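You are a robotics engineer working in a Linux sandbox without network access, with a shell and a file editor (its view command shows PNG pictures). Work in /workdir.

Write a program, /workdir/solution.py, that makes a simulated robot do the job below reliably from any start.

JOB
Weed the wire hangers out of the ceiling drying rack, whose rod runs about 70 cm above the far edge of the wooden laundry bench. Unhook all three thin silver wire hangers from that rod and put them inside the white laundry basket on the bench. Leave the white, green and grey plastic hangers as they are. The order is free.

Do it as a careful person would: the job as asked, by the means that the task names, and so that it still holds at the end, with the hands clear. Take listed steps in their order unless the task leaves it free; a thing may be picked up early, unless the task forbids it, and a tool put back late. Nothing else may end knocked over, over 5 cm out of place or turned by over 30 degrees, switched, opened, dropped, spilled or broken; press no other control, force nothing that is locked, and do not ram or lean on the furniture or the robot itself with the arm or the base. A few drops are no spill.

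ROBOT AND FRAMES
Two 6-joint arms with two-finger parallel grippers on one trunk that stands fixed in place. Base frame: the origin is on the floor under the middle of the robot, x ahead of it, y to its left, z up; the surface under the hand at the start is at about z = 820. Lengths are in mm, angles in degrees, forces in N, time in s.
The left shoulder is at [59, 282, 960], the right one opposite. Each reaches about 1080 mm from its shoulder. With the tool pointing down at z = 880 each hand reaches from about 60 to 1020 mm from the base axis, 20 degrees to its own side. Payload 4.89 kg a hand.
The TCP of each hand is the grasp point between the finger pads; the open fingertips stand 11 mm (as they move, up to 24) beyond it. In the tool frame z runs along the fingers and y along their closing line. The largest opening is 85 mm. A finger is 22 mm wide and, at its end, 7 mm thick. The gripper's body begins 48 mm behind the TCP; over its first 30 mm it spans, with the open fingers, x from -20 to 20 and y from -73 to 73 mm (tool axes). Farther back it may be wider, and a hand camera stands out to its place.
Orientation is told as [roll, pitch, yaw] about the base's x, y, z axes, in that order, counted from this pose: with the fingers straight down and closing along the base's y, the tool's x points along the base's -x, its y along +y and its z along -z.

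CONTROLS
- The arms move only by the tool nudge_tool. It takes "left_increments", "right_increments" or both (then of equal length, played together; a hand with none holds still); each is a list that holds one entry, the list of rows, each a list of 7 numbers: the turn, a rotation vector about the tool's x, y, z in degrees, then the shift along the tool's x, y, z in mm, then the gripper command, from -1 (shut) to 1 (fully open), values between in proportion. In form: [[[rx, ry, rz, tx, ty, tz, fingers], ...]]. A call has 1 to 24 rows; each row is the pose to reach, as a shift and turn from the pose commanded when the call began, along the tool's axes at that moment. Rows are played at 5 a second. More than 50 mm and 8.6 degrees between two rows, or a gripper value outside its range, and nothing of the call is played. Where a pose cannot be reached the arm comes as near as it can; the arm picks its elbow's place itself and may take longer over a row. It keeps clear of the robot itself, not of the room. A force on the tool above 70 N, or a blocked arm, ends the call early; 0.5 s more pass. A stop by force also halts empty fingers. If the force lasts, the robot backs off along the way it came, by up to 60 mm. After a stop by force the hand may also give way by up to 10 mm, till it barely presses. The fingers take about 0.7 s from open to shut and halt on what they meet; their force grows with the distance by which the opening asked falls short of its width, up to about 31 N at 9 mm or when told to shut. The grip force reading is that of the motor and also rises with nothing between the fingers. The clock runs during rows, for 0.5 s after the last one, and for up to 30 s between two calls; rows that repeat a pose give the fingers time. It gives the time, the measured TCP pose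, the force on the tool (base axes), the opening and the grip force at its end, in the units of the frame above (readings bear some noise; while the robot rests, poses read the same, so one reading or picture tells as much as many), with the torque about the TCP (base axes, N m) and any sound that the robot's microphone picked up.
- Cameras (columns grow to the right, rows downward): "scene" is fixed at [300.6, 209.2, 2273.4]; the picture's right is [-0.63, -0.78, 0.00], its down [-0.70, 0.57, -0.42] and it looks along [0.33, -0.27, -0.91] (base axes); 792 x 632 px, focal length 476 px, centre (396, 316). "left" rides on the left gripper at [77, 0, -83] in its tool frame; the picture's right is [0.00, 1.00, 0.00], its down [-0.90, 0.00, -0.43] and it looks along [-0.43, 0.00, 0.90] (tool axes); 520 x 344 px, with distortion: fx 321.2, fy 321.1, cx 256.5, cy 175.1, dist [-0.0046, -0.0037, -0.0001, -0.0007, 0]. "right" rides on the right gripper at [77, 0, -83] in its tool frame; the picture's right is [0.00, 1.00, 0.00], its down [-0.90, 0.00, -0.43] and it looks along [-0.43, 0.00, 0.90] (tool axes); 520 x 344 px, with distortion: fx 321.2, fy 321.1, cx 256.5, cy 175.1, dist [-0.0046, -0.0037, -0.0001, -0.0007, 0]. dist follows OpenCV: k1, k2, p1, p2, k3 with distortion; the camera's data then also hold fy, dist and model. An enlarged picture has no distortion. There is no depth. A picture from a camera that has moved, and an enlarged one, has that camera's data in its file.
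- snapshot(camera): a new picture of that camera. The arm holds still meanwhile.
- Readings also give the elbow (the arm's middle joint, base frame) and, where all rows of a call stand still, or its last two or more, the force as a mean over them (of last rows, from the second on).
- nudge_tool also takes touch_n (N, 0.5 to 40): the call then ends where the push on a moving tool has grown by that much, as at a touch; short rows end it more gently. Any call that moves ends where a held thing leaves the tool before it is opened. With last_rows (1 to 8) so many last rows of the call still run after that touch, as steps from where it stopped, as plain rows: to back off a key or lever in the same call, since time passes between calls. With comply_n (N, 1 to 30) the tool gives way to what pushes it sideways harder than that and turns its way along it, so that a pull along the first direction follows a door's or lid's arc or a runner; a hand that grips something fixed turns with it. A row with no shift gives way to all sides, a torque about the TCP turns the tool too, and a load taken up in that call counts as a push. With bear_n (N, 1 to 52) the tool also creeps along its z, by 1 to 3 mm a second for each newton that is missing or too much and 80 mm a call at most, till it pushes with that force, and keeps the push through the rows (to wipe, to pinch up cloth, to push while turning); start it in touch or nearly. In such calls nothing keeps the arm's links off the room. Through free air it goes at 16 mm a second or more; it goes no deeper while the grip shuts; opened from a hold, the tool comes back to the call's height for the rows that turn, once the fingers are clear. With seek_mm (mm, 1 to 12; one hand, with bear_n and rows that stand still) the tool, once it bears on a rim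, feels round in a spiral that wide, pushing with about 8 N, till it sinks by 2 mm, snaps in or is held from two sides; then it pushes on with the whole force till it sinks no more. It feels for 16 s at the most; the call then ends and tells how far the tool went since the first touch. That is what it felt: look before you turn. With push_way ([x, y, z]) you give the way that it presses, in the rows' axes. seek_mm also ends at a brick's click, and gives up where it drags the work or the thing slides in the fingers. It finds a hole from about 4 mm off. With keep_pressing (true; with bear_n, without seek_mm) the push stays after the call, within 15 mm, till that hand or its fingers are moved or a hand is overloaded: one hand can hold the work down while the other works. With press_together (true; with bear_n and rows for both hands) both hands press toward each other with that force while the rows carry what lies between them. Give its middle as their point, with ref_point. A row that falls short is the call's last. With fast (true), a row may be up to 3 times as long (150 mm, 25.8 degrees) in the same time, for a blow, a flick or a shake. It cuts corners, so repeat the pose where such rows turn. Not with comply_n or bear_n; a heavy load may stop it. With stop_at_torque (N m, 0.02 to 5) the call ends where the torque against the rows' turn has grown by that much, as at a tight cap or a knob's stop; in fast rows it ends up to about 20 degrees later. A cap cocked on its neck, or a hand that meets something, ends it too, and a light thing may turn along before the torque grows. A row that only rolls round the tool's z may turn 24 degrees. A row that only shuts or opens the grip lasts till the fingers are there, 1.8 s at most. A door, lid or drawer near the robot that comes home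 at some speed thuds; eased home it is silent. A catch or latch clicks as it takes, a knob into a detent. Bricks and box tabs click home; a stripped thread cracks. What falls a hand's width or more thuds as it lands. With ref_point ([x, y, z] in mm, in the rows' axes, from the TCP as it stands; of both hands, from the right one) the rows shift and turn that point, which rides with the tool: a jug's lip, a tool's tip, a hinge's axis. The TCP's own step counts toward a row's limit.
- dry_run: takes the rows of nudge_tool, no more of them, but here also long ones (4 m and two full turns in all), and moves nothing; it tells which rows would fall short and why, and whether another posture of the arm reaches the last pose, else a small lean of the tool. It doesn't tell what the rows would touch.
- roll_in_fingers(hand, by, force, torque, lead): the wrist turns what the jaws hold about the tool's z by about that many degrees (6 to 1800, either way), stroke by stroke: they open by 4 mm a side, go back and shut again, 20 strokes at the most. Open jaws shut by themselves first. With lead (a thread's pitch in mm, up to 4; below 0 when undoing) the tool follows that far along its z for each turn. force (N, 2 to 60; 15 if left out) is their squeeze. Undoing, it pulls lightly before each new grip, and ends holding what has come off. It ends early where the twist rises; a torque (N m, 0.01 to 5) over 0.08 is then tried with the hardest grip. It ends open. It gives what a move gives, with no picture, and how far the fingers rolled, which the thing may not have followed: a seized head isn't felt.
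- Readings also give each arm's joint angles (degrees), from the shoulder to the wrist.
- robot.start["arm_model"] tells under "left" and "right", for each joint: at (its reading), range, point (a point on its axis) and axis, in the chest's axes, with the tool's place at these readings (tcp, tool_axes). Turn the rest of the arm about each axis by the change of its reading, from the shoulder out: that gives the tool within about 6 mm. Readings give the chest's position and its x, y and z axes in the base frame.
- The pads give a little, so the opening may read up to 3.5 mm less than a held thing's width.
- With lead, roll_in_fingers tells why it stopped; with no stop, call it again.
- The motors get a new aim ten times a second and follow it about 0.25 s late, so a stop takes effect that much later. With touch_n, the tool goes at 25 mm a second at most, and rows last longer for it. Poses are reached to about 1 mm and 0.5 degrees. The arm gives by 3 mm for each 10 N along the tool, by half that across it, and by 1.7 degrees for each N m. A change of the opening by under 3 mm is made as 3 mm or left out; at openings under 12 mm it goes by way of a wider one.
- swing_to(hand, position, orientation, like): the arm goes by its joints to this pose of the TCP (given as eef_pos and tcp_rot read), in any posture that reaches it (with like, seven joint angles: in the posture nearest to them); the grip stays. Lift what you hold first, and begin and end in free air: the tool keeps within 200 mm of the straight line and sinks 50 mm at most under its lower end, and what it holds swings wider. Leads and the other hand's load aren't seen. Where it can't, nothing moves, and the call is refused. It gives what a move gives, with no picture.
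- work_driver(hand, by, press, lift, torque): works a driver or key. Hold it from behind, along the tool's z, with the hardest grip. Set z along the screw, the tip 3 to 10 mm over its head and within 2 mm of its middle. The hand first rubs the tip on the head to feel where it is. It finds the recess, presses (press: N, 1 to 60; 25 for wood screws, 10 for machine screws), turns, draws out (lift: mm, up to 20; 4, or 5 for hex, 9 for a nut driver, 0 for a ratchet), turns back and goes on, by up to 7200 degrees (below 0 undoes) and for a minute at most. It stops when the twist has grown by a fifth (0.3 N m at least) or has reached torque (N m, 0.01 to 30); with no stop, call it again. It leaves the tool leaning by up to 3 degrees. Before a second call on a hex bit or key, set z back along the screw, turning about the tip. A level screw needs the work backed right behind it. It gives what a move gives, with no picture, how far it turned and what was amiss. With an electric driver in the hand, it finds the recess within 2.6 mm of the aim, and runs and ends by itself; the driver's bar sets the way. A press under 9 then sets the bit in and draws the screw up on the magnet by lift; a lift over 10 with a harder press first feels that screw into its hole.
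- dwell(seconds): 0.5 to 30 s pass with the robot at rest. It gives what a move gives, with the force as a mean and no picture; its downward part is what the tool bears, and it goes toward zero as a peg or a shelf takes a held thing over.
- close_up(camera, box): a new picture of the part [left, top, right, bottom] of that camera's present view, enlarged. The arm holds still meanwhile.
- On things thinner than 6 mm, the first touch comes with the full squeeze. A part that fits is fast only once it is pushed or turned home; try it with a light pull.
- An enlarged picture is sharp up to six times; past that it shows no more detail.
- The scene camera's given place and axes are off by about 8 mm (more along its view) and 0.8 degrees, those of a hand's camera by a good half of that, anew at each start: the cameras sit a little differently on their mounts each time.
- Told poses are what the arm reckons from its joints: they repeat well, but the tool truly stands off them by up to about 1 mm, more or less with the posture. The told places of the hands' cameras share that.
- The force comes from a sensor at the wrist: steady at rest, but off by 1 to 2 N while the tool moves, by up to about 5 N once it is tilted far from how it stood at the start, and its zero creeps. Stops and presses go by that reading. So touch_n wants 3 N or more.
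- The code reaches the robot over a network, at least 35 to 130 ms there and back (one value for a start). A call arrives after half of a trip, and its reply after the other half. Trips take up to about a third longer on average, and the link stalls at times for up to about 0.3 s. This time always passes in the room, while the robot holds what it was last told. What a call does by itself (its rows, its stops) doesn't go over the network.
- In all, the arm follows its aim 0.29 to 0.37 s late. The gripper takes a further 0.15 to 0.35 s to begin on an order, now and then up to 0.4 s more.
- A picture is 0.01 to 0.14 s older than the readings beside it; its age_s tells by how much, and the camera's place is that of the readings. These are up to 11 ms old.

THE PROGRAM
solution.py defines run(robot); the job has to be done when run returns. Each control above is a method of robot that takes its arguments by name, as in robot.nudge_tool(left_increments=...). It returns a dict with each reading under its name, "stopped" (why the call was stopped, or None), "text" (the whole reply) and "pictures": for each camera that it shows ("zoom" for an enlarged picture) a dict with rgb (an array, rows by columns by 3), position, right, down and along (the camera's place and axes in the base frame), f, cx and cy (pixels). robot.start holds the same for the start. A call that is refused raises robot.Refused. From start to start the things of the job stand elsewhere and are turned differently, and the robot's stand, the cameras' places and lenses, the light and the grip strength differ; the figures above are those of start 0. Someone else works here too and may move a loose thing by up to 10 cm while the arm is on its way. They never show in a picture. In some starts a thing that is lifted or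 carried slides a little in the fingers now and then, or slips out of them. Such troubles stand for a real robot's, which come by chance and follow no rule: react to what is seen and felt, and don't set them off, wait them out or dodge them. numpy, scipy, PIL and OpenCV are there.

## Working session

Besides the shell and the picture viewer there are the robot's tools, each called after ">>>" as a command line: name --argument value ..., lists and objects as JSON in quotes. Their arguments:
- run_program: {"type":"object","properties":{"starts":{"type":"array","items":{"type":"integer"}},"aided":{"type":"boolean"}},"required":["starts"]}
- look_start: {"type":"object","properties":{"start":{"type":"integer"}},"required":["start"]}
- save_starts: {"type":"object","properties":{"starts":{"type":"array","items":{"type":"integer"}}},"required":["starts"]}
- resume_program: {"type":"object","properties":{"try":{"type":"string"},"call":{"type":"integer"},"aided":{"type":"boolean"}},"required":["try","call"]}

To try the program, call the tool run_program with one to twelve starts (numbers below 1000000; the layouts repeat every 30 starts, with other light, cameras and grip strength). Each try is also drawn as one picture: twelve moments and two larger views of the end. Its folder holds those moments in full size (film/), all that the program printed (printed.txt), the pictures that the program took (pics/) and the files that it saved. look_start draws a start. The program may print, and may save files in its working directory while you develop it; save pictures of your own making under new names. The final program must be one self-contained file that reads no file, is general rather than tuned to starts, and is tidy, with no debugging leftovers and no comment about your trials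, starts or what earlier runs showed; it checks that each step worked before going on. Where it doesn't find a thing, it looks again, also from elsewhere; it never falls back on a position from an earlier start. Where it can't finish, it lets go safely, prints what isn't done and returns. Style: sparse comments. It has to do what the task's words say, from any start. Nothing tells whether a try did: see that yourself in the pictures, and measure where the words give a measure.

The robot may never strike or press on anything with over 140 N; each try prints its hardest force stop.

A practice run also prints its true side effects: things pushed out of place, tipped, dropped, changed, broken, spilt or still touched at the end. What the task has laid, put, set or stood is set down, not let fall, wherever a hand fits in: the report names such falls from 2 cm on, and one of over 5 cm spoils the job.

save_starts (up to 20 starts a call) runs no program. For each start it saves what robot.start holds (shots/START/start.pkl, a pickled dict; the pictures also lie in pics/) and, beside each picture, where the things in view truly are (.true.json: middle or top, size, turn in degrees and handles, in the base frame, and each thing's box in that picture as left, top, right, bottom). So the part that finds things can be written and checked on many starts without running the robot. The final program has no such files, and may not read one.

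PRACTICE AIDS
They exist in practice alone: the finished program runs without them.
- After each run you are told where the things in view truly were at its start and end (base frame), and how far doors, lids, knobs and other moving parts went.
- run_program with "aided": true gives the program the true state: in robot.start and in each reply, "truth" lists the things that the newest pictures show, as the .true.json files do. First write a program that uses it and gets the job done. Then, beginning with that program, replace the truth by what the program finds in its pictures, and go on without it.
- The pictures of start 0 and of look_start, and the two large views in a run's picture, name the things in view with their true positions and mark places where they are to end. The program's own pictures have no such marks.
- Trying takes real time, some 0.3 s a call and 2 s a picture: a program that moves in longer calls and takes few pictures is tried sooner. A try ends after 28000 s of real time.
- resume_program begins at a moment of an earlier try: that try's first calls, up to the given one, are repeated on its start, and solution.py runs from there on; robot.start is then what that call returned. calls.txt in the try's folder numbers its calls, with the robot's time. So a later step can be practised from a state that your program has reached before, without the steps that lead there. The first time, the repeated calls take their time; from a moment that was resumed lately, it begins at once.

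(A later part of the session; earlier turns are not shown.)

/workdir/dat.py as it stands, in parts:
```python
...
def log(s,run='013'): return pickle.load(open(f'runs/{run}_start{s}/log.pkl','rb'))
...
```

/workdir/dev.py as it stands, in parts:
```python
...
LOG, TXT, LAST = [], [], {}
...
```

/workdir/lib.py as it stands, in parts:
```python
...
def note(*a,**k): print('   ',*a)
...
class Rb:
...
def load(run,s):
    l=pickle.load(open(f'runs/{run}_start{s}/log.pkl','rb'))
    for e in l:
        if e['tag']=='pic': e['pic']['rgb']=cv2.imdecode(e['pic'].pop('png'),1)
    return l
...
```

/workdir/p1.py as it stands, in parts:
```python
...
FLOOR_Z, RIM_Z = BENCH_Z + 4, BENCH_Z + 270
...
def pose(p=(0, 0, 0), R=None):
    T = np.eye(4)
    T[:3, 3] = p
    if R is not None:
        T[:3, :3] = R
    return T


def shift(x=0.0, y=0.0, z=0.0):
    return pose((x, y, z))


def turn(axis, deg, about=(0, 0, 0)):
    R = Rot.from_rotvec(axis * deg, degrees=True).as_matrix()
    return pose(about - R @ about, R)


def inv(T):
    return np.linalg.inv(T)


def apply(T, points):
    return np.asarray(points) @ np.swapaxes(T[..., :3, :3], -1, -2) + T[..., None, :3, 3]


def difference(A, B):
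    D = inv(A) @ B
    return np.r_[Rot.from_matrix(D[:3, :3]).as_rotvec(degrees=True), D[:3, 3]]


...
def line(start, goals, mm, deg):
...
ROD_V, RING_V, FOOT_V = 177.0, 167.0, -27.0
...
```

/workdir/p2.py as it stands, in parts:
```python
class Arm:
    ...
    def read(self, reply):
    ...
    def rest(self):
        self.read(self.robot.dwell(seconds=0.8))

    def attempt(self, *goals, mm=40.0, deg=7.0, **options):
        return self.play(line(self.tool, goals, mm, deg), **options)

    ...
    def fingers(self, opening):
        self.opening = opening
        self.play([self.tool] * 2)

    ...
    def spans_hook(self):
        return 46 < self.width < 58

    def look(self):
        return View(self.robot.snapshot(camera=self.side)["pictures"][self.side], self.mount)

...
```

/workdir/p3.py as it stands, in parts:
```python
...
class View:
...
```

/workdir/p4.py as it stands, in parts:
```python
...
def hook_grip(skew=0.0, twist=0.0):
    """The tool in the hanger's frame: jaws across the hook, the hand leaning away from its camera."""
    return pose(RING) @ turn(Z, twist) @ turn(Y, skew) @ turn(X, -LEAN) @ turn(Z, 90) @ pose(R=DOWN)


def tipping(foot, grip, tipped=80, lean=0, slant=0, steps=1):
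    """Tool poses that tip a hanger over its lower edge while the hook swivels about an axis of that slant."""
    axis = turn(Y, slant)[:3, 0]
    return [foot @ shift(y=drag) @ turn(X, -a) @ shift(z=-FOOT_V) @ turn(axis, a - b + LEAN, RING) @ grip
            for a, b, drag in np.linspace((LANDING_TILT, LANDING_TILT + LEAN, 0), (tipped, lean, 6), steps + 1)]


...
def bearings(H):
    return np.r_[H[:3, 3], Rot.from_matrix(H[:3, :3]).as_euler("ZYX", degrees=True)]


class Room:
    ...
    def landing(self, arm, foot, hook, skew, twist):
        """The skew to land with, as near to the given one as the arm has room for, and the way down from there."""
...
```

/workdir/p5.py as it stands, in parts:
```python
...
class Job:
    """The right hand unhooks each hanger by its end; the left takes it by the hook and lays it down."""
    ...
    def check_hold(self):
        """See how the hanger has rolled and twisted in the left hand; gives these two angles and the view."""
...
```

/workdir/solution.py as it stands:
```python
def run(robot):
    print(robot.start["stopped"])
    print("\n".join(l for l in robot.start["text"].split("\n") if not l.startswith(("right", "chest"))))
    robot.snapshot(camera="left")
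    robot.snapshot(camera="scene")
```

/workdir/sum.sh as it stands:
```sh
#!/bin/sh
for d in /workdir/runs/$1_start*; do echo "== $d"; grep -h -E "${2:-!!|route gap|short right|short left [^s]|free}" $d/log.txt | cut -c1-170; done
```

>>> resume_program --try "038_start164" --call 99

```text
start 164: the program ran to its end; ended at 248 s after 2 calls; force stops 0; side effects: basket was pushed out of place; picture: runs/041_start164/film.png
truly, at the start (base frame, mm): wire hanger middle [940.0, -397.0, 1409.0], turned 4.0 degrees; laundry basket middle [380.0, -201.0, 955.0], turned -90.0 degrees; wire hanger middle [940.0, -310.0, 1409.0], turned 163.0 degrees; wire hanger middle [940.0, -241.0, 1409.0], turned -17.0 degrees; plastic hanger middle [592.0, 415.0, 823.0], turned -90.0 degrees; peg jaw middle [615.0, -443.0, 825.0], turned to -0.0 degrees (shut 0.0, open 16.0); sponge middle [300.0, 300.0, 836.0]; clothes peg middle [609.0, -449.0, 825.0], turned -15.0 degrees
truly, at the end (base frame, mm): wire hanger middle [291.0, -268.0, 826.0], turned 111.0 degrees; laundry basket middle [307.0, -257.0, 955.0], turned -67.0 degrees; wire hanger middle [336.0, -241.0, 830.0], turned -41.0 degrees; wire hanger middle [940.0, -241.0, 1409.0], turned -17.0 degrees; peg jaw middle [615.0, -443.0, 825.0], turned to -0.0 degrees (shut 0.0, open 16.0); clothes peg middle [609.0, -449.0, 825.0], turned -15.0 degrees; clothes peg middle [692.0, -402.0, 825.0], turned -70.0 degrees
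truly, parts that move: peg jaw turns from 0 (shut) to 16 (open) degrees: -0 at the start, -0 to -0 on the way, -0 at the end; peg jaw turns from 0 (shut) to 16 (open) degrees: -0 at the start, -0 to -0 on the way, -0 at the end; peg jaw turns from 0 (shut) to 16 (open) degrees: -0 at the start, -0 to -0 on the way, -0 at the end; peg jaw turns from 0 (shut) to 16 (open) degrees: -0 at the start, -0 to -0 on the way, -0 at the end; peg jaw turns from 0 (shut) to 16 (open) degrees: -0 at the start, -0 to -0 on the way, -0 at the end; peg jaw turns from 0 (shut) to 16 (open) degrees: -0 at the start, -0 to -0 on the way, -0 at the end
None
time_s: 248.1
left_eef_pos: [343.3, -221.0, 1031.5]
left_tcp_rot: [-2.2, 8.4, -178.1]
left_contact_force: [0.2, -0.2, -0.4]
left_moment: [0.04, -0.02, 0.02]
left_grip_width: 70.1
left_gripper_force: 0.0
left_joint angles: [58.1, 27.8, 0.0, 72.3, 102.4, 98.4, -120.1]
left_elbow: [159.1, 248.0, 1336.1]
left joints allow a turn about the tool's z of: [50.0, -290.0]
```

```bash
cd /workdir && ls runs/039_start164/pics runs/040_start164/pics | grep png; python -c "
from PIL import Image
import glob
im=Image.new('RGB',(1560,344))
fs=['runs/038_start164/pics/122_left.png',sorted(glob.glob('runs/039_start164/pics/*left.png'))[-1],sorted(glob.glob('runs/040_start164/pics/*left.png'))[-1]]
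for k,s in enumerate(fs): im.paste(Image.open(s),(520*k,0))
im.save('/tmp/m164.png')"; ./sum.sh 034 'hold|landing|down|squared|flat|short left' | head -120
```

```text
125_left.png
126_scene.png
127_left.png
128_scene.png
== /workdir/runs/034_start123
 40   88.6 hold 53.2 0.54 [ 0.3 -1.2  0.1 -0.7 -1.  -0. ] err [ 0.7  0.1 -0.5] -0.2 12 [1140.0, 1446.0]
 42   94.6 hold 53.2 0.6 [ 0.4 -0.7  0.3 -0.8 -1.4  0.4] err [ 1.2  0.1 -0.3] -0.2 13 [1110.0, 1420.0]
 42   94.6 landing 0.7 -0.3 True 0.7 (17, (82, -7, 0))
 44  103.5 short left stopped in row 21 (left hand): the force on the tool changed b 11 0 [-0.6, 0.9, 0.6]
 44  103.5 down 1 rise 8
 45  103.5 hold 52.8 0.54 [ 1.2  3.5  0.6 -0.7 -1.  -0.6] err [ 2.9  0.7 -0.6] 0.0 8 [820.0, 1060.0]
 45  103.5 landing -3.5 -0.5 True 0.0 (16, (82, -7, 0))
 47  111.7 short left stopped in row 22 (left hand): the force on the tool changed b 7 0 [-0.4, 1.0, 0.6]
 47  111.7 down 0 rise 5
 48  111.7 hold 52.8 0.56 [ 0.5  4.   0.7 -0.2 -1.5 -0.3] err [ 3.2  0.6 -0.8] 0.0 8 [821.0, 1053.0]
 48  111.7 landing -4.0 -0.7 True 0.0 (17, (82, -7, 0))
 50  119.0 short left stopped in row 23 (left hand): the force on the tool changed b 7 0 [-0.1, 0.4, 0.9]
 50  119.0 down 0 rise 5
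 51  119.0 hold 52.8 0.56 [ 0.6  3.6  0.7 -0.1 -1.8  0.5] err [ 2.9  0.9 -1.2] -0.4 8 [822.0, 1052.0]
 51  119.0 landing 4 -0.6 True 4.0 (14, (82, -7, 5.5))
 53  121.5 hold 53.2 0.55 [ 1.  -1.   0.2 -0.5 -2.   1.5] err [-0.6  1.1 -1.9] 0.2 8 [820.0, 1058.0]
 53  121.5 squared [ 1.  -0.2]
 56  131.5 flat 29 53.2 [(82, [823.0, 859.0]), (0, [1299.0, 1519.0]), (0, [1299.0, 1519.0])]
 92  204.0 hold 53.2 0.53 [-0.1 -0.9 -0.   0.4  0.  -0.5] err [0.7 0.3 0. ] -0.4 14 [1125.0, 1441.0]
 94  210.0 hold 52.5 0.63 [ 0.5 -6.3 -0.9  0.4 -0.9 -1. ] err [-1.   0.5 -1.6] -0.2 18 [1092.0, 1433.0]
 94  210.0 landing 6.3 0.9 True 6.3 (34, (82, -21, -5.5))
 96  218.6 short left stopped in row 21 (left hand): the force on the tool changed b 11 0 [-0.2, 0.0, 0.8]
 96  218.6 down 6 rise 9
 97  218.6 hold 52.5 0.49 [ 1.1 -9.9 -2.6  0.  -1.2 -1. ] err [-3.3  1.5 -2.3] 0.1 8 [821.0, 1055.0]
 97  218.6 landing 9.9 2.4 True 9.9 (24, (82, -14, 4))
 99  225.7 short left stopped in row 24 (left hand): the force on the tool changed b 4 0 [-0.7, 0.7, 0.7]
 99  225.7 down 10 rise 2
100  225.7 hold 52.5 0.52 [  1.3 -10.5  -2.9  -0.4  -1.4   1. ] err [-2.9  1.8 -4. ] 0.2 8 [823.0, 1041.0]
100  225.7 landing -4 2.7 True -4.0 (18, (82, -7, -5.5))
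102  228.7 hold 53.2 0.53 [-1.9  1.1 -4.  -0.3  0.8  1.9] err [0.7 0.5 0.4] 0.3 10 [820.0, 1057.0]
102  228.7 squared [ 1.2 -4. ]
105  238.4 flat 28 52.8 [(90, [824.0, 828.0]), (82, [824.0, 861.0]), (0, [1299.0, 1519.0])]
142  312.8 hold 53.2 0.52 [-0.  -1.   0.6  0.2 -0.7 -1.7] err [ 1.7  0.7 -1.4] -0.3 19 [1094.0, 1440.0]
144  318.7 hold 53.2 0.57 [ 0.1 -1.9  0.5  0.  -0.6 -2.7] err [-0.2 -0.  -0.1] 0.2 14 [1106.0, 1419.0]
144  318.7 landing 1.9 -0.5 True 1.9 (15, (82, -7, 2.75))
146  326.3 short left stopped in row 16 (left hand): the force on the tool changed b 21 0 [-0.8, 0.5, -0.7]
147  329.1 down 2 rise 3
148  329.1 hold 53.2 0.49 [-0.8 -0.6  1.3 -0.6  0.4 -3.1] err [ 0.6 -0.8  0.4] 0.1 9 [823.0, 1043.0]
148  329.1 landing 1.9 -1.3 True 1.9 (14, (82, -7, 2.75))
150  331.2 hold 53.2 0.51 [-0.1 -2.4  1.1 -0.5  0.7 -2.8] err [-1.1 -0.6  0.2] 0.1 8 [823.0, 1044.0]
150  331.2 squared [ 2.4 -1.1]
153  340.8 flat 29 53.5 [(90, [824.0, 828.0]), (90, [828.0, 832.0]), (85, [829.0, 856.0])]
== /workdir/runs/034_start136
 40   90.3 hold 53.3 0.5 [ 0.1 -1.  -0.2 -0.  -0.1  0.5] err [-0.4  1.1 -1.7] -0.1 16 [1115.0, 1443.0]
 44  104.6 hold 53.3 0.52 [-0.2 -2.  -0.3 -0.6  0.9 -0. ] err [-1.4  0.6 -0.5] 0.5 11 [1113.0, 1413.0]
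 44  104.6 landing 2.0 0.3 True 2.0 (29, (82, -14, 5.5))
 46  113.8 short left stopped in row 24 (left hand): the force on the tool changed b 5 0 [-0.7, -0.6, -1.5]
 46  113.8 down 2 rise 3
 47  113.8 hold 53.3 0.63 [-0.4 -2.6 -0.4 -1.3  0.2  1.4] err [-0.2  1.3 -1.9] 0.1 8 [823.0, 1047.0]
 47  113.8 landing 2.0 0.4 True 2.0 (29, (82, -14, 5.5))
 49  115.1 hold 53.3 0.63 [-0.2 -1.6 -0.4 -1.   0.1  1. ] err [ 0.6  1.3 -1.8] 0.1 8 [824.0, 1046.0]
 49  115.1 squared [1.6 0.4]
 52  124.8 flat 28 53.3 [(82, [823.0, 857.0]), (0, [1299.0, 1519.0]), (0, [1299.0, 1519.0])]
 89  202.2 hold 53.3 0.49 [ 0.5 -4.6 -0.6 -0.3 -0.2 -1.6] err [-4.2  0.7  0.7] 0.7 13 [1133.0, 1442.0]
 93  216.4 hold 52.4 0.5 [-0.1 -8.9  2.1 -0.4  0.2 -3. ] err [ 0.1  1.9 -5. ] -0.3 3 [1136.0, 1374.0]
 93  216.4 landing 8.9 -2.0 True 8.9 (17, (78, -21, 4))
 95  225.9 short left stopped in row 21 (left hand): the force on the tool changed b 11 0 [0.1, -1.0, -1.4]
 95  225.9 down 9 rise 9
 96  225.9 hold 52.4 0.57 [-0.2 -9.5  1.8 -0.5  0.7 -5.5] err [ 0.6  1.9 -1.9] -0.0 8 [823.0, 1044.0]
 96  225.9 landing -4 -1.8 True -4.0 (17, (82, -14, -5.5))
 98  228.9 hold 53.3 0.61 [ 0.4  0.9  3.8 -0.1  1.9 -4.6] err [ 0.4 -0.2  1.6] -0.2 8 [821.0, 1057.0]
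 98  228.9 squared [0.9 3.8]
101  238.5 flat 31 52.7 [(90, [824.0, 828.0]), (83, [824.0, 860.0]), (0, [1299.0, 1519.0])]
139  317.6 hold 53.3 0.52 [ 0.3  0.1 -0.   0.3  1.  -0.6] err [0.6 0.2 0.1] 0.3 14 [1132.0, 1444.0]
143  332.7 hold 53.3 0.49 [-0.4 -2.3 -0.3 -0.3  2.3 -2. ] err [-2.3 -0.7  1.6] 0.2 11 [1113.0, 1411.0]
143  332.7 landing 2.3 0.3 True 2.3 (35, (82, -21, 5.5))
145  341.9 short left stopped in row 23 (left hand): the force on the tool changed b 7 0 [0.0, -0.5, -1.3]
145  341.9 down 2 rise 4
146  341.9 hold 53.3 0.57 [ 0.1 -0.3  0.   0.6  1.1 -1.2] err [0.5 1.  1. ] -0.2 8 [822.0, 1052.0]
146  341.9 landing 2.3 -0.0 True 2.3 (35, (82, -21, 5.5))
148  343.1 hold 53.3 0.57 [ 0.2 -0.6 -0.1  0.3  0.8 -0.3] err [ 0.4  1.3 -0.1] -0.2 8 [822.0, 1052.0]
148  343.1 squared [0.6 0.1]
151  352.9 flat 28 53.3 [(90, [824.0, 828.0]), (90, [828.0, 832.0]), (84, [828.0, 858.0])]
== /workdir/runs/034_start137
 40   87.1 hold 53.2 0.53 [ 0.4  0.6  0.3 -0.1 -0.9 -0. ] err [ 0.5 -0.9  1.5] 0.1 12 [1145.0, 1449.0]
 43   94.1 hold 53.2 0.57 [ 0.2 -0.7  0.4 -0.6 -0.7 -0.1] err [ 0.2 -0.1  1.2] -0.3 22 [1106.0, 1470.0]
 43   94.1 landing 0.7 -0.4 True 0.7 (16, (82, -7, 0))
 46  105.0 short left stopped in row 3 (left hand): the force on the tool changed by 9 0 [-0.1, -1.1, -2.5]
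 46  105.0 down 1 rise -3
 47  105.0 hold 53.2 0.54 [-0.4 -1.6  0.1 -0.7  0.1 -0.6] err [-0.2 -1.1  3.1] 0.2 9 [824.0, 1042.0]
 47  105.0 landing 0.7 -0.1 True 0.7 (16, (82, -7, 0))
 49  107.1 hold 53.2 0.53 [-0.4 -1.6  0.1 -0.7  0.1 -0.6] err [-0.  -1.3  2.9] -0.2 8 [823.0, 1043.0]
 49  107.1 squared [ 1.6 -0.1]
 52  116.7 flat 26 53.2 [(84, [821.0, 864.0]), (0, [1299.0, 1519.0]), (0, [1299.0, 1519.0])]
 88  191.0 hold 53.2 0.54 [-0.  -1.2  0.2 -0.5 -1.3 -0.8] err [-0.5 -0.9  1.6] 0.4 17 [1113.0, 1444.0]
 91  197.8 hold 53.2 0.56 [-0.  -1.2  0.2 -0.5 -1.3 -0.8] err [ 0.3 -0.9  1.9] -0.4 23 [1105.0, 1471.0]
 91  197.8 landing 1.2 -0.2 True 1.2 (27, (82, -14, -5.5))
 93  206.9 short left stopped in row 21 (left hand): the force on the tool changed b 10 0 [0.1, -0.9, -2.4]
 93  206.9 down 1 rise 7
 94  206.9 hold 52.8 0.51 [ 0.8 -5.3  0.1 -1.  -1.1 -1.7] err [-0.5 -0.6  1. ] 0.6 8 [820.0, 1061.0]
 94  206.9 landing 5.3 -0.2 True 5.3 (34, (82, -14, -5.5))
 96  214.2 short left stopped in row 24 (left hand): the force on the tool changed b 2 0 [0.1, -1.5, -2.5]
 96  214.2 down 5 rise -1
 97  214.2 hold 52.4 0.52 [ 0.8 -5.3  0.1 -1.  -1.1 -1.7] err [ 1.  -1.1  1. ] -0.1 8 [823.0, 1042.0]
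 97  214.2 landing -4 -0.2 True -4.0 (18, (82, -7, -5.5))
 99  216.6 hold 53.2 0.51 [ 0.6  1.1  0.8 -1.  -0.1  0.2] err [ 0.5 -1.5  2.8] 0.1 8 [822.0, 1051.0]
 99  216.6 squared [1.1 0.8]
102  226.2 flat 27 53.2 [(90, [824.0, 828.0]), (82, [824.0, 860.0]), (0, [1299.0, 1519.0])]
139  301.8 hold 53.2 0.54 [-0.1 -0.7 -0.1  0.6  0.4  0.9] err [-1.8 -0.9  3.5] 0.3 17 [1118.0, 1449.0]
142  308.5 hold 53.2 0.55 [ 0.2  0.9  0.3  1.1 -0.3  3.1] err [ 1.4 -1.3  1.2] -0.1 23 [1108.0, 1474.0]
142  308.5 landing -0.9 -0.2 True 0.0 (15, (82, -7, 0))
145  320.1 short left stopped in row 4 (left hand): the force on the tool changed by 7 0 [0.6, -0.7, -1.4]
145  320.1 down 0 rise -5
146  320.1 hold 53.2 0.53 [-0.6  0.3 -0.   1.4 -0.   3.4] err [-0.8 -0.6  0.7] 0.6 9 [823.0, 1041.0]
146  320.1 landing 0.0 0.0 True 0.0 (15, (82, -7, 0))
148  321.4 hold 53.2 0.54 [-0.8 -1.9 -0.4 -0.3 -0.   4.3] err [-1.6 -0.6 -0.1] 0.7 9 [823.0, 1041.0]
148  321.4 squared [1.9 0.4]
150  331.1 short left stopped in row 13 (left hand): the force on the tool changed b 3 0 [-0.5, 0.7, 1.1]
152  332.5 flat 28 53.2 [(90, [824.0, 828.0]), (90, [828.0, 832.0]), (87, [828.0, 872.0])]
== /workdir/runs/034_start139
 40   95.1 hold 53.1 0.59 [ 0.2 -1.6  0.   0.6 -0.4 -0.1] err [-0.2  0.9 -1.2] -0.2 12 [1140.0, 1445.0]
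 44  110.2 hold 52.5 0.56 [ 0.3  6.8  2.2  0.3 -0.8 -0.3] err [ 1.4  1.5 -4.7] -0.4 29 [1088.0, 1483.0]
 44  110.2 landing -6.8 -2.2 True -6.8 (29, (82, -14, 5.5))
 46  119.6 short left stopped in row 24 (left hand): the force on the tool changed b 6 0 [0.2, 0.5, 0.2]
 46  119.6 down -7 rise 4
 47  119.6 hold 52.5 0.62 [-0.2  7.6  2.5 -0.1  0.2 -1.4] err [ 2.   1.4 -3.4] -0.5 8 [823.0, 1041.0]
 47  119.6 landing 4 -2.5 True 4.0 (22, (82, -14, 5.5))
 49  122.3 hold 53.1 0.66 [-1.6 -0.9  3.3 -0.7  1.4 -0.3] err [ 1.   0.7 -1.5] 0.1 9 [821.0, 1051.0]
 49  122.3 squared [ 0.9 -3.3]
```

View /tmp/m164.png

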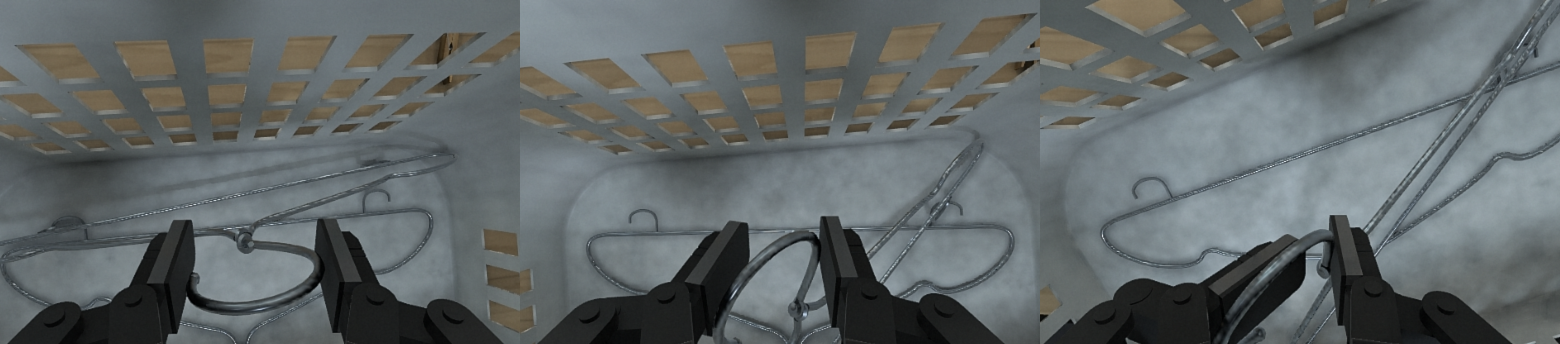

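```bash
cd /workdir && cat > mkres.py <<'E'
"""usage: mkres.py RUN_DIR hook bx by byaw body.py -> solution.py for resume_program"""
import sys, json
from PIL import Image
from lib import *
d,hook,bx,by,yaw,body=sys.argv[1:7]
j=json.load(open(f'runs/{d}/pics/000_left.json')); j['rgb']=np.array(Image.open(f'runs/{d}/pics/000_left.png').convert('RGB'))
v=View(j)
cam=pose((77,0,-83),np.transpose([[0,1,0],[-0.90,0,-0.43],[-0.43,0,0.90]]))
l=load('034',123); A=Arm(Rb(l[0]['start']),'left'); cam=inv(A.tool)@View(l[0]['start']['pictures']['left']).pose
M=camera_mount(j,v.pose@inv(cam))
src=''.join(open(f).read() for f in ('p1.py','p2.py','p3.py','p4.py','p5.py'))
src+=f'''
def camera_mount(p,t): return np.array({M.tolist()})
def run(robot):
    job=Job(robot); job.hook={hook}; job.room.basket=shift({bx},{by})@turn(Z,{yaw}); arm=job.taker
    arm.opening=0; arm.load=inv(hook_grip()); self=job
'''+''.join('    '+x for x in open(body))+open('dev.py').read()
open('solution.py','w').write(src)
E
cat > /tmp/b1.py <<'E'
(skew,twist),_=job.check_hold()
note('angles',skew,twist)
foot=job.room.basket@turn(Z,180)@shift(0,-102,FLOOR_Z)
H=arm.tool@arm.load
note('foot',foot[:3,3],apply(H,[(0,0,FOOT_V)]),bearings(H))
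foot = pose(foot[:3, 3]) @ turn(Z, bearings(H)[3])
goal=shift(z=3)@tipping(foot,hook_grip(-4,twist))[0]
note('diff',difference(arm.tool,goal))
for T in line(arm.tool,[goal],40,3):
    arm.attempt(T,deg=1.5)
    note('F',LAST['left_contact_force'],LAST['left_moment'],arm.width)
    if not arm.spans_hook(): arm.look(); break
    note('angles',job.check_hold()[0])
E
python mkres.py 038_start164 -1 380 -201 -90 /tmp/b1.py
```

```text
(no output)
```

>>> resume_program --try "038_start164" --call 95 --aided true

```text
start 164: the program ran to its end; ended at 238 s after 0 calls; force stops 0; side effects: wire hanger is still touched; picture: runs/042_start164/film.png
truly, at the start (base frame, mm): wire hanger middle [940.0, -397.0, 1409.0], turned 4.0 degrees; laundry basket middle [380.0, -201.0, 955.0], turned -90.0 degrees; wire hanger middle [940.0, -310.0, 1409.0], turned 163.0 degrees; wire hanger middle [940.0, -241.0, 1409.0], turned -17.0 degrees; plastic hanger middle [592.0, 415.0, 823.0], turned -90.0 degrees; peg jaw middle [615.0, -443.0, 825.0], turned to -0.0 degrees (shut 0.0, open 16.0); sponge middle [300.0, 300.0, 836.0]; clothes peg middle [609.0, -449.0, 825.0], turned -15.0 degrees
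truly, at the end (base frame, mm): wire hanger middle [360.0, -203.0, 826.0], turned 90.0 degrees; laundry basket middle [380.0, -201.0, 955.0], turned -90.0 degrees; wire hanger middle [464.0, -202.0, 936.0], turned -83.0 degrees; wire hanger middle [940.0, -241.0, 1409.0], turned -17.0 degrees; peg jaw middle [615.0, -443.0, 825.0], turned to -0.0 degrees (shut 0.0, open 16.0); clothes peg middle [609.0, -449.0, 825.0], turned -15.0 degrees; clothes peg middle [692.0, -402.0, 825.0], turned -70.0 degrees; peg jaw middle [700.0, -404.0, 825.0], turned to -0.0 degrees (shut 0.0, open 16.0); peg jaw middle [808.0, -323.0, 829.0], turned to -0.0 degrees (shut 0.0, open 16.0); clothes peg middle [803.0, -330.0, 829.0], turned -2.0 degrees; peg jaw middle [808.0, -370.0, 829.0], turned to -0.0 degrees (shut 0.0, open 16.0); peg jaw middle [819.0, -347.0, 829.0], turned to -0.0 degrees (shut 0.0, open 16.0); clothes peg middle [803.0, -377.0, 829.0], turned 0.0 degrees; clothes peg middle [815.0, -354.0, 829.0], turned 1.0 degrees; peg tray middle [810.0, -386.0, 842.0], turned -90.0 degrees
truly, parts that move: peg jaw turns from 0 (shut) to 16 (open) degrees: -0 at the start, -0 to -0 on the way, -0 at the end; right rack extension slides from -190 (shut) to 120 (open) mm: 0 at the start, 0 to 0 on the way, 0 at the end; peg jaw turns from 0 (shut) to 16 (open) degrees: -0 at the start, -0 to -0 on the way, -0 at the end; peg jaw turns from 0 (shut) to 16 (open) degrees: -0 at the start, -0 to -0 on the way, -0 at the end; peg jaw turns from 0 (shut) to 16 (open) degrees: -0 at the start, -0 to -0 on the way, -0 at the end; peg jaw turns from 0 (shut) to 16 (open) degrees: -0 at the start, -0 to -0 on the way, -0 at the end; peg jaw turns from 0 (shut) to 16 (open) degrees: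 -0 at the start, -0 to -0 on the way, -0 at the end
Traceback (most recent call last):
  File "solution.py", line 1055, in run
    try: real_run(Spy(robot))
         ~~~~~~~~^^^^^^^^^^^^
  File "solution.py", line 1004, in run
    job=Job(robot); job.hook=-1; job.room.basket=shift(380,-201)@turn(Z,-90); arm=job.taker
  File "solution.py", line 737, in __init__
    self.giver, self.taker = Arm(robot, "right"), Arm(robot, "left")
                             ~~~^^^^^^^^^^^^^^^^
  File "solution.py", line 213, in __init__
    self.mount = camera_mount(robot.start["pictures"][side], self.tool)
                              ~~~~~~~~~~~~~~~~~~~~~~~^^^^^^
KeyError: 'right'
```

```bash
cd /workdir && cat runs/042_start164/log.txt
```

```text
(no output)
```

```bash
cd /workdir && sed -i 's/^    job=Job(robot); /    robot.start["pictures"]=dict(left=0,right=0); robot.start.setdefault("arm_model",{l[0]["start"]["arm_model"]!r}); job=Job(robot); /' mkres.py && python mkres.py 038_start164 -1 380 -201 -90 /tmp/b1.py && python -c "import ast;ast.parse(open('solution.py').read())"
```

```text
(no output)
```

>>> resume_program --try "038_start164" --call 95 --aided true

```text
start 164: the program ran to its end; ended at 246 s after 11 calls; force stops 0; side effects: wire hanger is still touched; picture: runs/043_start164/film.png
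truly, at the start (base frame, mm): wire hanger middle [940.0, -397.0, 1409.0], turned 4.0 degrees; laundry basket middle [380.0, -201.0, 955.0], turned -90.0 degrees; wire hanger middle [940.0, -310.0, 1409.0], turned 163.0 degrees; wire hanger middle [940.0, -241.0, 1409.0], turned -17.0 degrees; plastic hanger middle [592.0, 415.0, 823.0], turned -90.0 degrees; peg jaw middle [615.0, -443.0, 825.0], turned to -0.0 degrees (shut 0.0, open 16.0); sponge middle [300.0, 300.0, 836.0]; clothes peg middle [609.0, -449.0, 825.0], turned -15.0 degrees
truly, at the end (base frame, mm): wire hanger middle [356.0, -199.0, 826.0], turned 90.0 degrees; laundry basket middle [379.0, -201.0, 955.0], turned -90.0 degrees; wire hanger middle [404.0, -215.0, 954.0], turned -47.0 degrees; wire hanger middle [940.0, -241.0, 1409.0], turned -17.0 degrees; peg jaw middle [615.0, -443.0, 825.0], turned to -0.0 degrees (shut 0.0, open 16.0); clothes peg middle [609.0, -449.0, 825.0], turned -15.0 degrees; clothes peg middle [692.0, -402.0, 825.0], turned -70.0 degrees; peg jaw middle [700.0, -404.0, 825.0], turned to -0.0 degrees (shut 0.0, open 16.0); peg jaw middle [808.0, -323.0, 829.0], turned to -0.0 degrees (shut 0.0, open 16.0); clothes peg middle [803.0, -330.0, 829.0], turned -2.0 degrees; peg jaw middle [808.0, -370.0, 829.0], turned to -0.0 degrees (shut 0.0, open 16.0); peg jaw middle [819.0, -347.0, 829.0], turned to -0.0 degrees (shut 0.0, open 16.0); clothes peg middle [803.0, -377.0, 829.0], turned 0.0 degrees; clothes peg middle [815.0, -354.0, 829.0], turned 1.0 degrees; peg tray middle [810.0, -386.0, 842.0], turned -90.0 degrees; peg jaw middle [814.0, -394.0, 829.0], turned to -0.0 degrees (shut 0.0, open 16.0)
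truly, parts that move: peg jaw turns from 0 (shut) to 16 (open) degrees: -0 at the start, -0 to -0 on the way, -0 at the end; peg jaw turns from 0 (shut) to 16 (open) degrees: -0 at the start, -0 to -0 on the way, -0 at the end; peg jaw turns from 0 (shut) to 16 (open) degrees: -0 at the start, -0 to -0 on the way, -0 at the end; peg jaw turns from 0 (shut) to 16 (open) degrees: -0 at the start, -0 to -0 on the way, -0 at the end; peg jaw turns from 0 (shut) to 16 (open) degrees: -0 at the start, -0 to -0 on the way, -0 at the end; peg jaw turns from 0 (shut) to 16 (open) degrees: -0 at the start, -0 to -0 on the way, -0 at the end; peg jaw turns from 0 (shut) to 16 (open) degrees: -0 at the start, -0 to -0 on the way, -0 at the end
```

```bash
cd /workdir && cat runs/043_start164/log.txt
```

```text
  1    0.0 hold 51.5 0.44 [  1.7 -12.3   8.2  -1.3  -0.7   0.9] err [-5.6  2.6 -6. ] 1.5 7 [824.0, 1048.0]
  1    0.0 angles 12.079547836769825 -8.313403301807968
  1    0.0 foot [ 482. -201.  824.] [[ 476.6 -187.2  833.6]] [ 473.8 -189.6  860.4   95.5   -4.4   -6.2]
  1    0.0 diff [11.5 -0.2  3.4 -3.7  0.2  4.6]
  2  239.1 F [0.2, -0.3, 0.5] [-0.22, -0.1, 0.06] 51.5
  3  239.1 hold 51.5 0.48 [ 1.9 -8.5 10.6 -1.   0.1 -0.6] err [-1.8  1.2 -3.7] -0.7 7 [822.0, 1049.0]
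  3  239.1 angles [  8.3 -10.7]
  4  240.7 F [-0.2, 0.8, 2.0] [-0.29, -0.1, 0.02] 51.5
  5  240.7 hold 51.5 0.46 [ 4.5 -3.1 12.5 -0.6  0.8 -1. ] err [ 1.9  0.9 -2.5] -0.4 4 [822.0, 1050.0]
  5  240.7 angles [  2.5 -12.6]
  6  242.2 F [-0.2, 0.4, 1.4] [-0.15, -0.05, 0.08] 51.5
  7  242.2 hold 51.5 0.42 [ 7.2 -0.2 14.1 -0.  -0.2 -0.4] err [ 0.7  0.7 -1.8] -0.2 1 [823.0, 1045.0]
  7  242.2 angles [ -0.7 -14.1]
  8  243.6 F [0.3, -0.9, -1.2] [0.1, -0.01, 0.02] 49.6
  9  243.6 hold 49.6 0.32 [ 20.  -10.3  17.4   0.4  -1.9  -1.4] err [-18.9  14.4   1.5] 11.2 17 [822.0, 1053.0]
  9  243.6 angles [  7.  -18.8]
 10  246.2 F [2.1, -1.7, 2.5] [-0.32, 0.14, -0.3] 38.4
```

```bash
cd /workdir && cat > /tmp/b2.py <<'E'
(skew,twist),_=job.check_hold()
foot=job.room.basket@turn(Z,180)@shift(0,-102,FLOOR_Z)
H=arm.tool@arm.load
foot = pose(foot[:3, 3]) @ turn(Z, bearings(H)[3])
planned,arc=job.room.landing(arm,foot,job.hook,skew,twist)
arc=[shift(z=3*(1-0.6*k/24))@T for k,T in enumerate(arc)]
note('diff',difference(arm.tool,arc[0]))
for k in range(1,25,3):
    ok=arm.attempt(*arc[k:k+3])
    note('F',k,ok,LAST['left_contact_force'],LAST['left_moment'],arm.width)
    arm.look(); note([(x['tilt'],x['yaw'], x['foot_top_z']) for x in LAST['truth'] if x['name'] == 'wire hanger'])
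    if not arm.spans_hook(): break
arm.fingers(70); arm.attempt(arm.tool@shift(z=-60)); arm.look()
print('\n'.join(TXT))
E
python mkres.py 038_start164 -1 380 -201 -90 /tmp/b2.py
```

```text
(no output)
```

>>> resume_program --try "038_start164" --call 95 --aided true

```text
start 164: the program ran to its end; ended at 256 s after 20 calls; force stops 0; side effects: none; picture: runs/044_start164/film.png
truly, at the start (base frame, mm): wire hanger middle [940.0, -397.0, 1409.0], turned 4.0 degrees; laundry basket middle [380.0, -201.0, 955.0], turned -90.0 degrees; wire hanger middle [940.0, -310.0, 1409.0], turned 163.0 degrees; wire hanger middle [940.0, -241.0, 1409.0], turned -17.0 degrees; plastic hanger middle [592.0, 415.0, 823.0], turned -90.0 degrees; peg jaw middle [615.0, -443.0, 825.0], turned to -0.0 degrees (shut 0.0, open 16.0); sponge middle [300.0, 300.0, 836.0]; clothes peg middle [609.0, -449.0, 825.0], turned -15.0 degrees
truly, at the end (base frame, mm): wire hanger middle [359.0, -201.0, 826.0], turned 91.0 degrees; laundry basket middle [380.0, -201.0, 955.0], turned -90.0 degrees; wire hanger middle [365.0, -209.0, 830.0], turned -82.0 degrees; wire hanger middle [940.0, -241.0, 1409.0], turned -17.0 degrees; peg jaw middle [615.0, -443.0, 825.0], turned to -0.0 degrees (shut 0.0, open 16.0); clothes peg middle [609.0, -449.0, 825.0], turned -15.0 degrees; clothes peg middle [692.0, -402.0, 825.0], turned -70.0 degrees
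truly, parts that move: peg jaw turns from 0 (shut) to 16 (open) degrees: -0 at the start, -0 to -0 on the way, -0 at the end; peg jaw turns from 0 (shut) to 16 (open) degrees: -0 at the start, -0 to -0 on the way, -0 at the end; peg jaw turns from 0 (shut) to 16 (open) degrees: -0 at the start, -0 to -0 on the way, -0 at the end; peg jaw turns from 0 (shut) to 16 (open) degrees: -0 at the start, -0 to -0 on the way, -0 at the end; peg jaw turns from 0 (shut) to 16 (open) degrees: -0 at the start, -0 to -0 on the way, -0 at the end; peg jaw turns from 0 (shut) to 16 (open) degrees: -0 at the start, -0 to -0 on the way, -0 at the end
  1    0.0 hold 51.5 0.45 [  1.8 -12.6   8.2  -1.   -0.4  -0.4] err [-6.2  2.3 -4.6] 1.4 7 [824.0, 1048.0]
  1    0.0 landing 12.5 -8.3 True 7.5 (12, (82, -14, 4))
  1    0.0 diff [ 0.6 -0.2 -0.2 -3.7  0.3  4.6]
  2  243.3 F 1 True [0.2, -1.1, 2.3] [0.17, -0.04, -0.13] 51.1
  3  243.3 [(90, 90.0, [824.0, 828.0]), (17, -81.0, [823.0, 1034.0]), (0, -17.0, [1299.0, 1519.0])]
  4  244.7 F 4 True [1.0, -1.5, 0.8] [0.41, -0.08, -0.19] 52.1
  5  244.7 [(90, 90.0, [824.0, 828.0]), (27, -79.0, [823.0, 1021.0]), (0, -17.0, [1299.0, 1519.0])]
  6  246.1 F 7 True [0.2, -0.1, 0.6] [0.36, -0.14, -0.21] 52.4
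  7  246.1 [(90, 90.0, [824.0, 828.0]), (38, -78.0, [821.0, 1008.0]), (0, -17.0, [1299.0, 1519.0])]
  8  247.5 F 10 True [0.1, 0.2, 0.6] [0.35, -0.18, -0.14] 52.4
  9  247.5 [(90, 91.0, [824.0, 828.0]), (48, -77.0, [820.0, 995.0]), (0, -17.0, [1299.0, 1519.0])]
 10  248.8 F 13 True [-0.9, 0.6, 0.5] [0.29, -0.19, -0.11] 52.4
 11  248.8 [(90, 91.0, [824.0, 828.0]), (62, -75.0, [816.0, 983.0]), (0, -17.0, [1299.0, 1519.0])]
 12  250.2 F 16 True [-0.5, -0.2, 0.5] [0.38, -0.12, 0.01] 52.7
 13  250.2 [(90, 91.0, [824.0, 828.0]), (71, -77.0, [817.0, 957.0]), (0, -17.0, [1299.0, 1519.0])]
 14  251.6 F 19 True [-0.5, 0.5, 0.6] [0.31, -0.11, 0.05] 52.7
 15  251.6 [(90, 91.0, [824.0, 828.0]), (77, -79.0, [820.0, 916.0]), (0, -17.0, [1299.0, 1519.0])]
 16  253.0 F 22 True [-0.9, -0.1, 0.0] [0.17, -0.05, 0.04] 52.4
 17  253.0 [(90, 91.0, [824.0, 828.0]), (82, -82.0, [824.0, 870.0]), (0, -17.0, [1299.0, 1519.0])]
```

```bash
cd /workdir && cat > /tmp/b3.py <<'E'
arm.fingers(70); arm.attempt(arm.tool@shift(z=-60)); arm.rest(); arm.look()
print('\n'.join(TXT))
E
python mkres.py 038_start164 -1 380 -201 -90 /tmp/b3.py
```

```text
(no output)
```

>>> resume_program --try "038_start164" --call 95 --aided true

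```text
start 164: the program ran to its end; ended at 242 s after 4 calls; force stops 0; side effects: none; picture: runs/045_start164/film.png
truly, at the start (base frame, mm): wire hanger middle [940.0, -397.0, 1409.0], turned 4.0 degrees; laundry basket middle [380.0, -201.0, 955.0], turned -90.0 degrees; wire hanger middle [940.0, -310.0, 1409.0], turned 163.0 degrees; wire hanger middle [940.0, -241.0, 1409.0], turned -17.0 degrees; plastic hanger middle [592.0, 415.0, 823.0], turned -90.0 degrees; peg jaw middle [615.0, -443.0, 825.0], turned to -0.0 degrees (shut 0.0, open 16.0); sponge middle [300.0, 300.0, 836.0]; clothes peg middle [609.0, -449.0, 825.0], turned -15.0 degrees
truly, at the end (base frame, mm): wire hanger middle [360.0, -203.0, 826.0], turned 90.0 degrees; laundry basket middle [380.0, -201.0, 955.0], turned -90.0 degrees; wire hanger middle [362.0, -214.0, 830.0], turned -83.0 degrees; wire hanger middle [940.0, -241.0, 1409.0], turned -17.0 degrees; peg jaw middle [615.0, -443.0, 825.0], turned to -0.0 degrees (shut 0.0, open 16.0); clothes peg middle [609.0, -449.0, 825.0], turned -15.0 degrees; clothes peg middle [692.0, -402.0, 825.0], turned -70.0 degrees; peg jaw middle [700.0, -404.0, 825.0], turned to -0.0 degrees (shut 0.0, open 16.0)
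truly, parts that move: peg jaw turns from 0 (shut) to 16 (open) degrees: -0 at the start, -0 to -0 on the way, -0 at the end; peg jaw turns from 0 (shut) to 16 (open) degrees: -0 at the start, -0 to -0 on the way, -0 at the end; peg jaw turns from 0 (shut) to 16 (open) degrees: -0 at the start, -0 to -0 on the way, -0 at the end; peg jaw turns from 0 (shut) to 16 (open) degrees: -0 at the start, -0 to -0 on the way, -0 at the end; peg jaw turns from 0 (shut) to 16 (open) degrees: -0 at the start, -0 to -0 on the way, -0 at the end; peg jaw turns from 0 (shut) to 16 (open) degrees: -0 at the start, -0 to -0 on the way, -0 at the end
```

```bash
cd /workdir && python - <<'E'
from lib import *
import glob,collections
l=load('043',164)
for e in l:
    if e['tag']=='pic': print(e['n'],e['r']['left_grip_width'] if 'left_grip_width' in e['r'] else None,[(x['centre'],x['tilt'],x['foot_top_z']) for x in e['truth'] if x['name']=='wire hanger' and 850<x['centre'][2]<1100])
rows=[]
for f in sorted(glob.glob('runs/0[23]*/log.txt')):
    for s in open(f):
        if ' hold ' in s:
            p=s.split('hold')[1]; w=float(p.split()[0]); d=[float(x) for x in p.split('[')[1].split(']')[0].split()]
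            rows.append((f.split('/')[1],int(s.split()[0]),w,d[1],d[2]))
print(len(rows))
print(sorted(collections.Counter(round(r[2]*2)/2 for r in rows).items()))
print(sorted(collections.Counter(round(abs(r[4])) for r in rows).items()))
for r in rows:
    if r[2]<51.8 or abs(r[4])>5.5: print(r)
E
./sum.sh 035 'landing|squared|setback' | awk '/squared|setback/{print prev " ==> " $0} {prev=$0}' | cut -c1-150
```

```text
1 None [([464.0, -202.0, 936.0], 7, [824.0, 1048.0])]
3 51.5 [([463.0, -201.0, 936.0], 7, [822.0, 1049.0])]
5 51.5 [([460.0, -201.0, 936.0], 4, [822.0, 1050.0])]
7 51.5 [([456.0, -204.0, 934.0], 1, [823.0, 1045.0])]
9 49.6 [([430.0, -210.0, 938.0], 17, [822.0, 1053.0])]
11 38.4 [([404.0, -215.0, 954.0], 33, [807.0, 1101.0])]
706
[(51.5, 1), (52.0, 18), (52.5, 135), (53.0, 477), (53.5, 75)]
[(0, 452), (1, 136), (2, 46), (3, 27), (4, 16), (5, 9), (6, 8), (7, 7), (8, 2), (9, 3)]
('027_start28', 47, 52.0, 9.3, 6.7)
('028_start27', 145, 52.9, -0.0, 7.2)
('028_start29', 95, 52.4, 2.6, -9.0)
('028_start29', 148, 52.7, -2.5, -6.1)
('028_start29', 151, 52.7, -1.3, -6.0)
('029_start41', 97, 52.2, -11.1, -6.2)
('029_start41', 99, 52.9, -0.5, -6.9)
('030_start120', 46, 52.0, 11.5, 6.2)
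('030_start120', 48, 52.8, -1.4, 7.4)
('030_start120', 144, 52.8, 2.4, -6.6)
('030_start123', 145, 52.5, 5.5, -5.7)
('030_start123', 148, 52.5, 6.1, -5.7)
('030_start123', 151, 52.5, 5.8, -6.0)
('030_start123', 153, 52.8, 3.2, -7.1)
('030_start130', 49, 52.8, 0.6, 6.5)
('033_start137', 146, 52.4, 5.0, 6.9)
('033_start137', 148, 52.4, 1.9, 8.8)
('033_start139', 96, 51.6, -11.5, 4.8)
('033_start139', 98, 52.5, -18.9, 8.0)
('035_start48', 97, 52.0, 16.0, 8.5)
('035_start48', 100, 52.0, 16.1, 8.9)
 46  102.1 landing 4 0.2 True 4.0 (18, (82, -7, 2.75)) ==>  48  104.4 squared [7.4 0.1]
 98  214.8 landing -4 -0.2 True -4.0 (19, (82, -7, -5.5)) ==> 100  216.4 squared [8.5 0.1]
149  325.4 landing 4 0.2 True 4.0 (17, (82, -7, 2.75)) ==> 151  328.3 squared [ 8.  -0.2]
 54  130.8 landing 4 -0.8 True 4.0 (24, (82, -14, 5.5)) ==>  56  132.3 squared [ 6.9 -1.1]
103  240.1 landing -4 -0.4 True -4.0 (20, (82, -14, -2.75)) ==> 105  242.5 squared [7.8 0.7]
160  373.7 landing 4 -0.2 True 4.0 (23, (82, -14, 5.5)) ==> 162  375.5 squared [ 6.9 -0. ]
 48  112.1 landing 4 1.2 True 4.0 (29, (82, -21, 5.5)) ==>  50  114.0 squared [6.7 1.3]
100  229.0 landing -4 -0.2 True -4.0 (20, (82, -14, -5.5)) ==> 102  231.7 squared [8.6 0.2]
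151  346.6 landing 4 0.8 True 4.0 (33, (82, -21, 5.5)) ==> 153  348.9 squared [6.9 0.9]
 51  123.5 landing 4 2.8 True 4.0 (29, (82, -14, 5.5)) ==>  53  125.6 squared [6.2 3.1]
145  345.4 landing 4 1.9 True 4.0 (27, (82, -21, 5.5)) ==> 147  347.3 squared [7.1 1.7]
```

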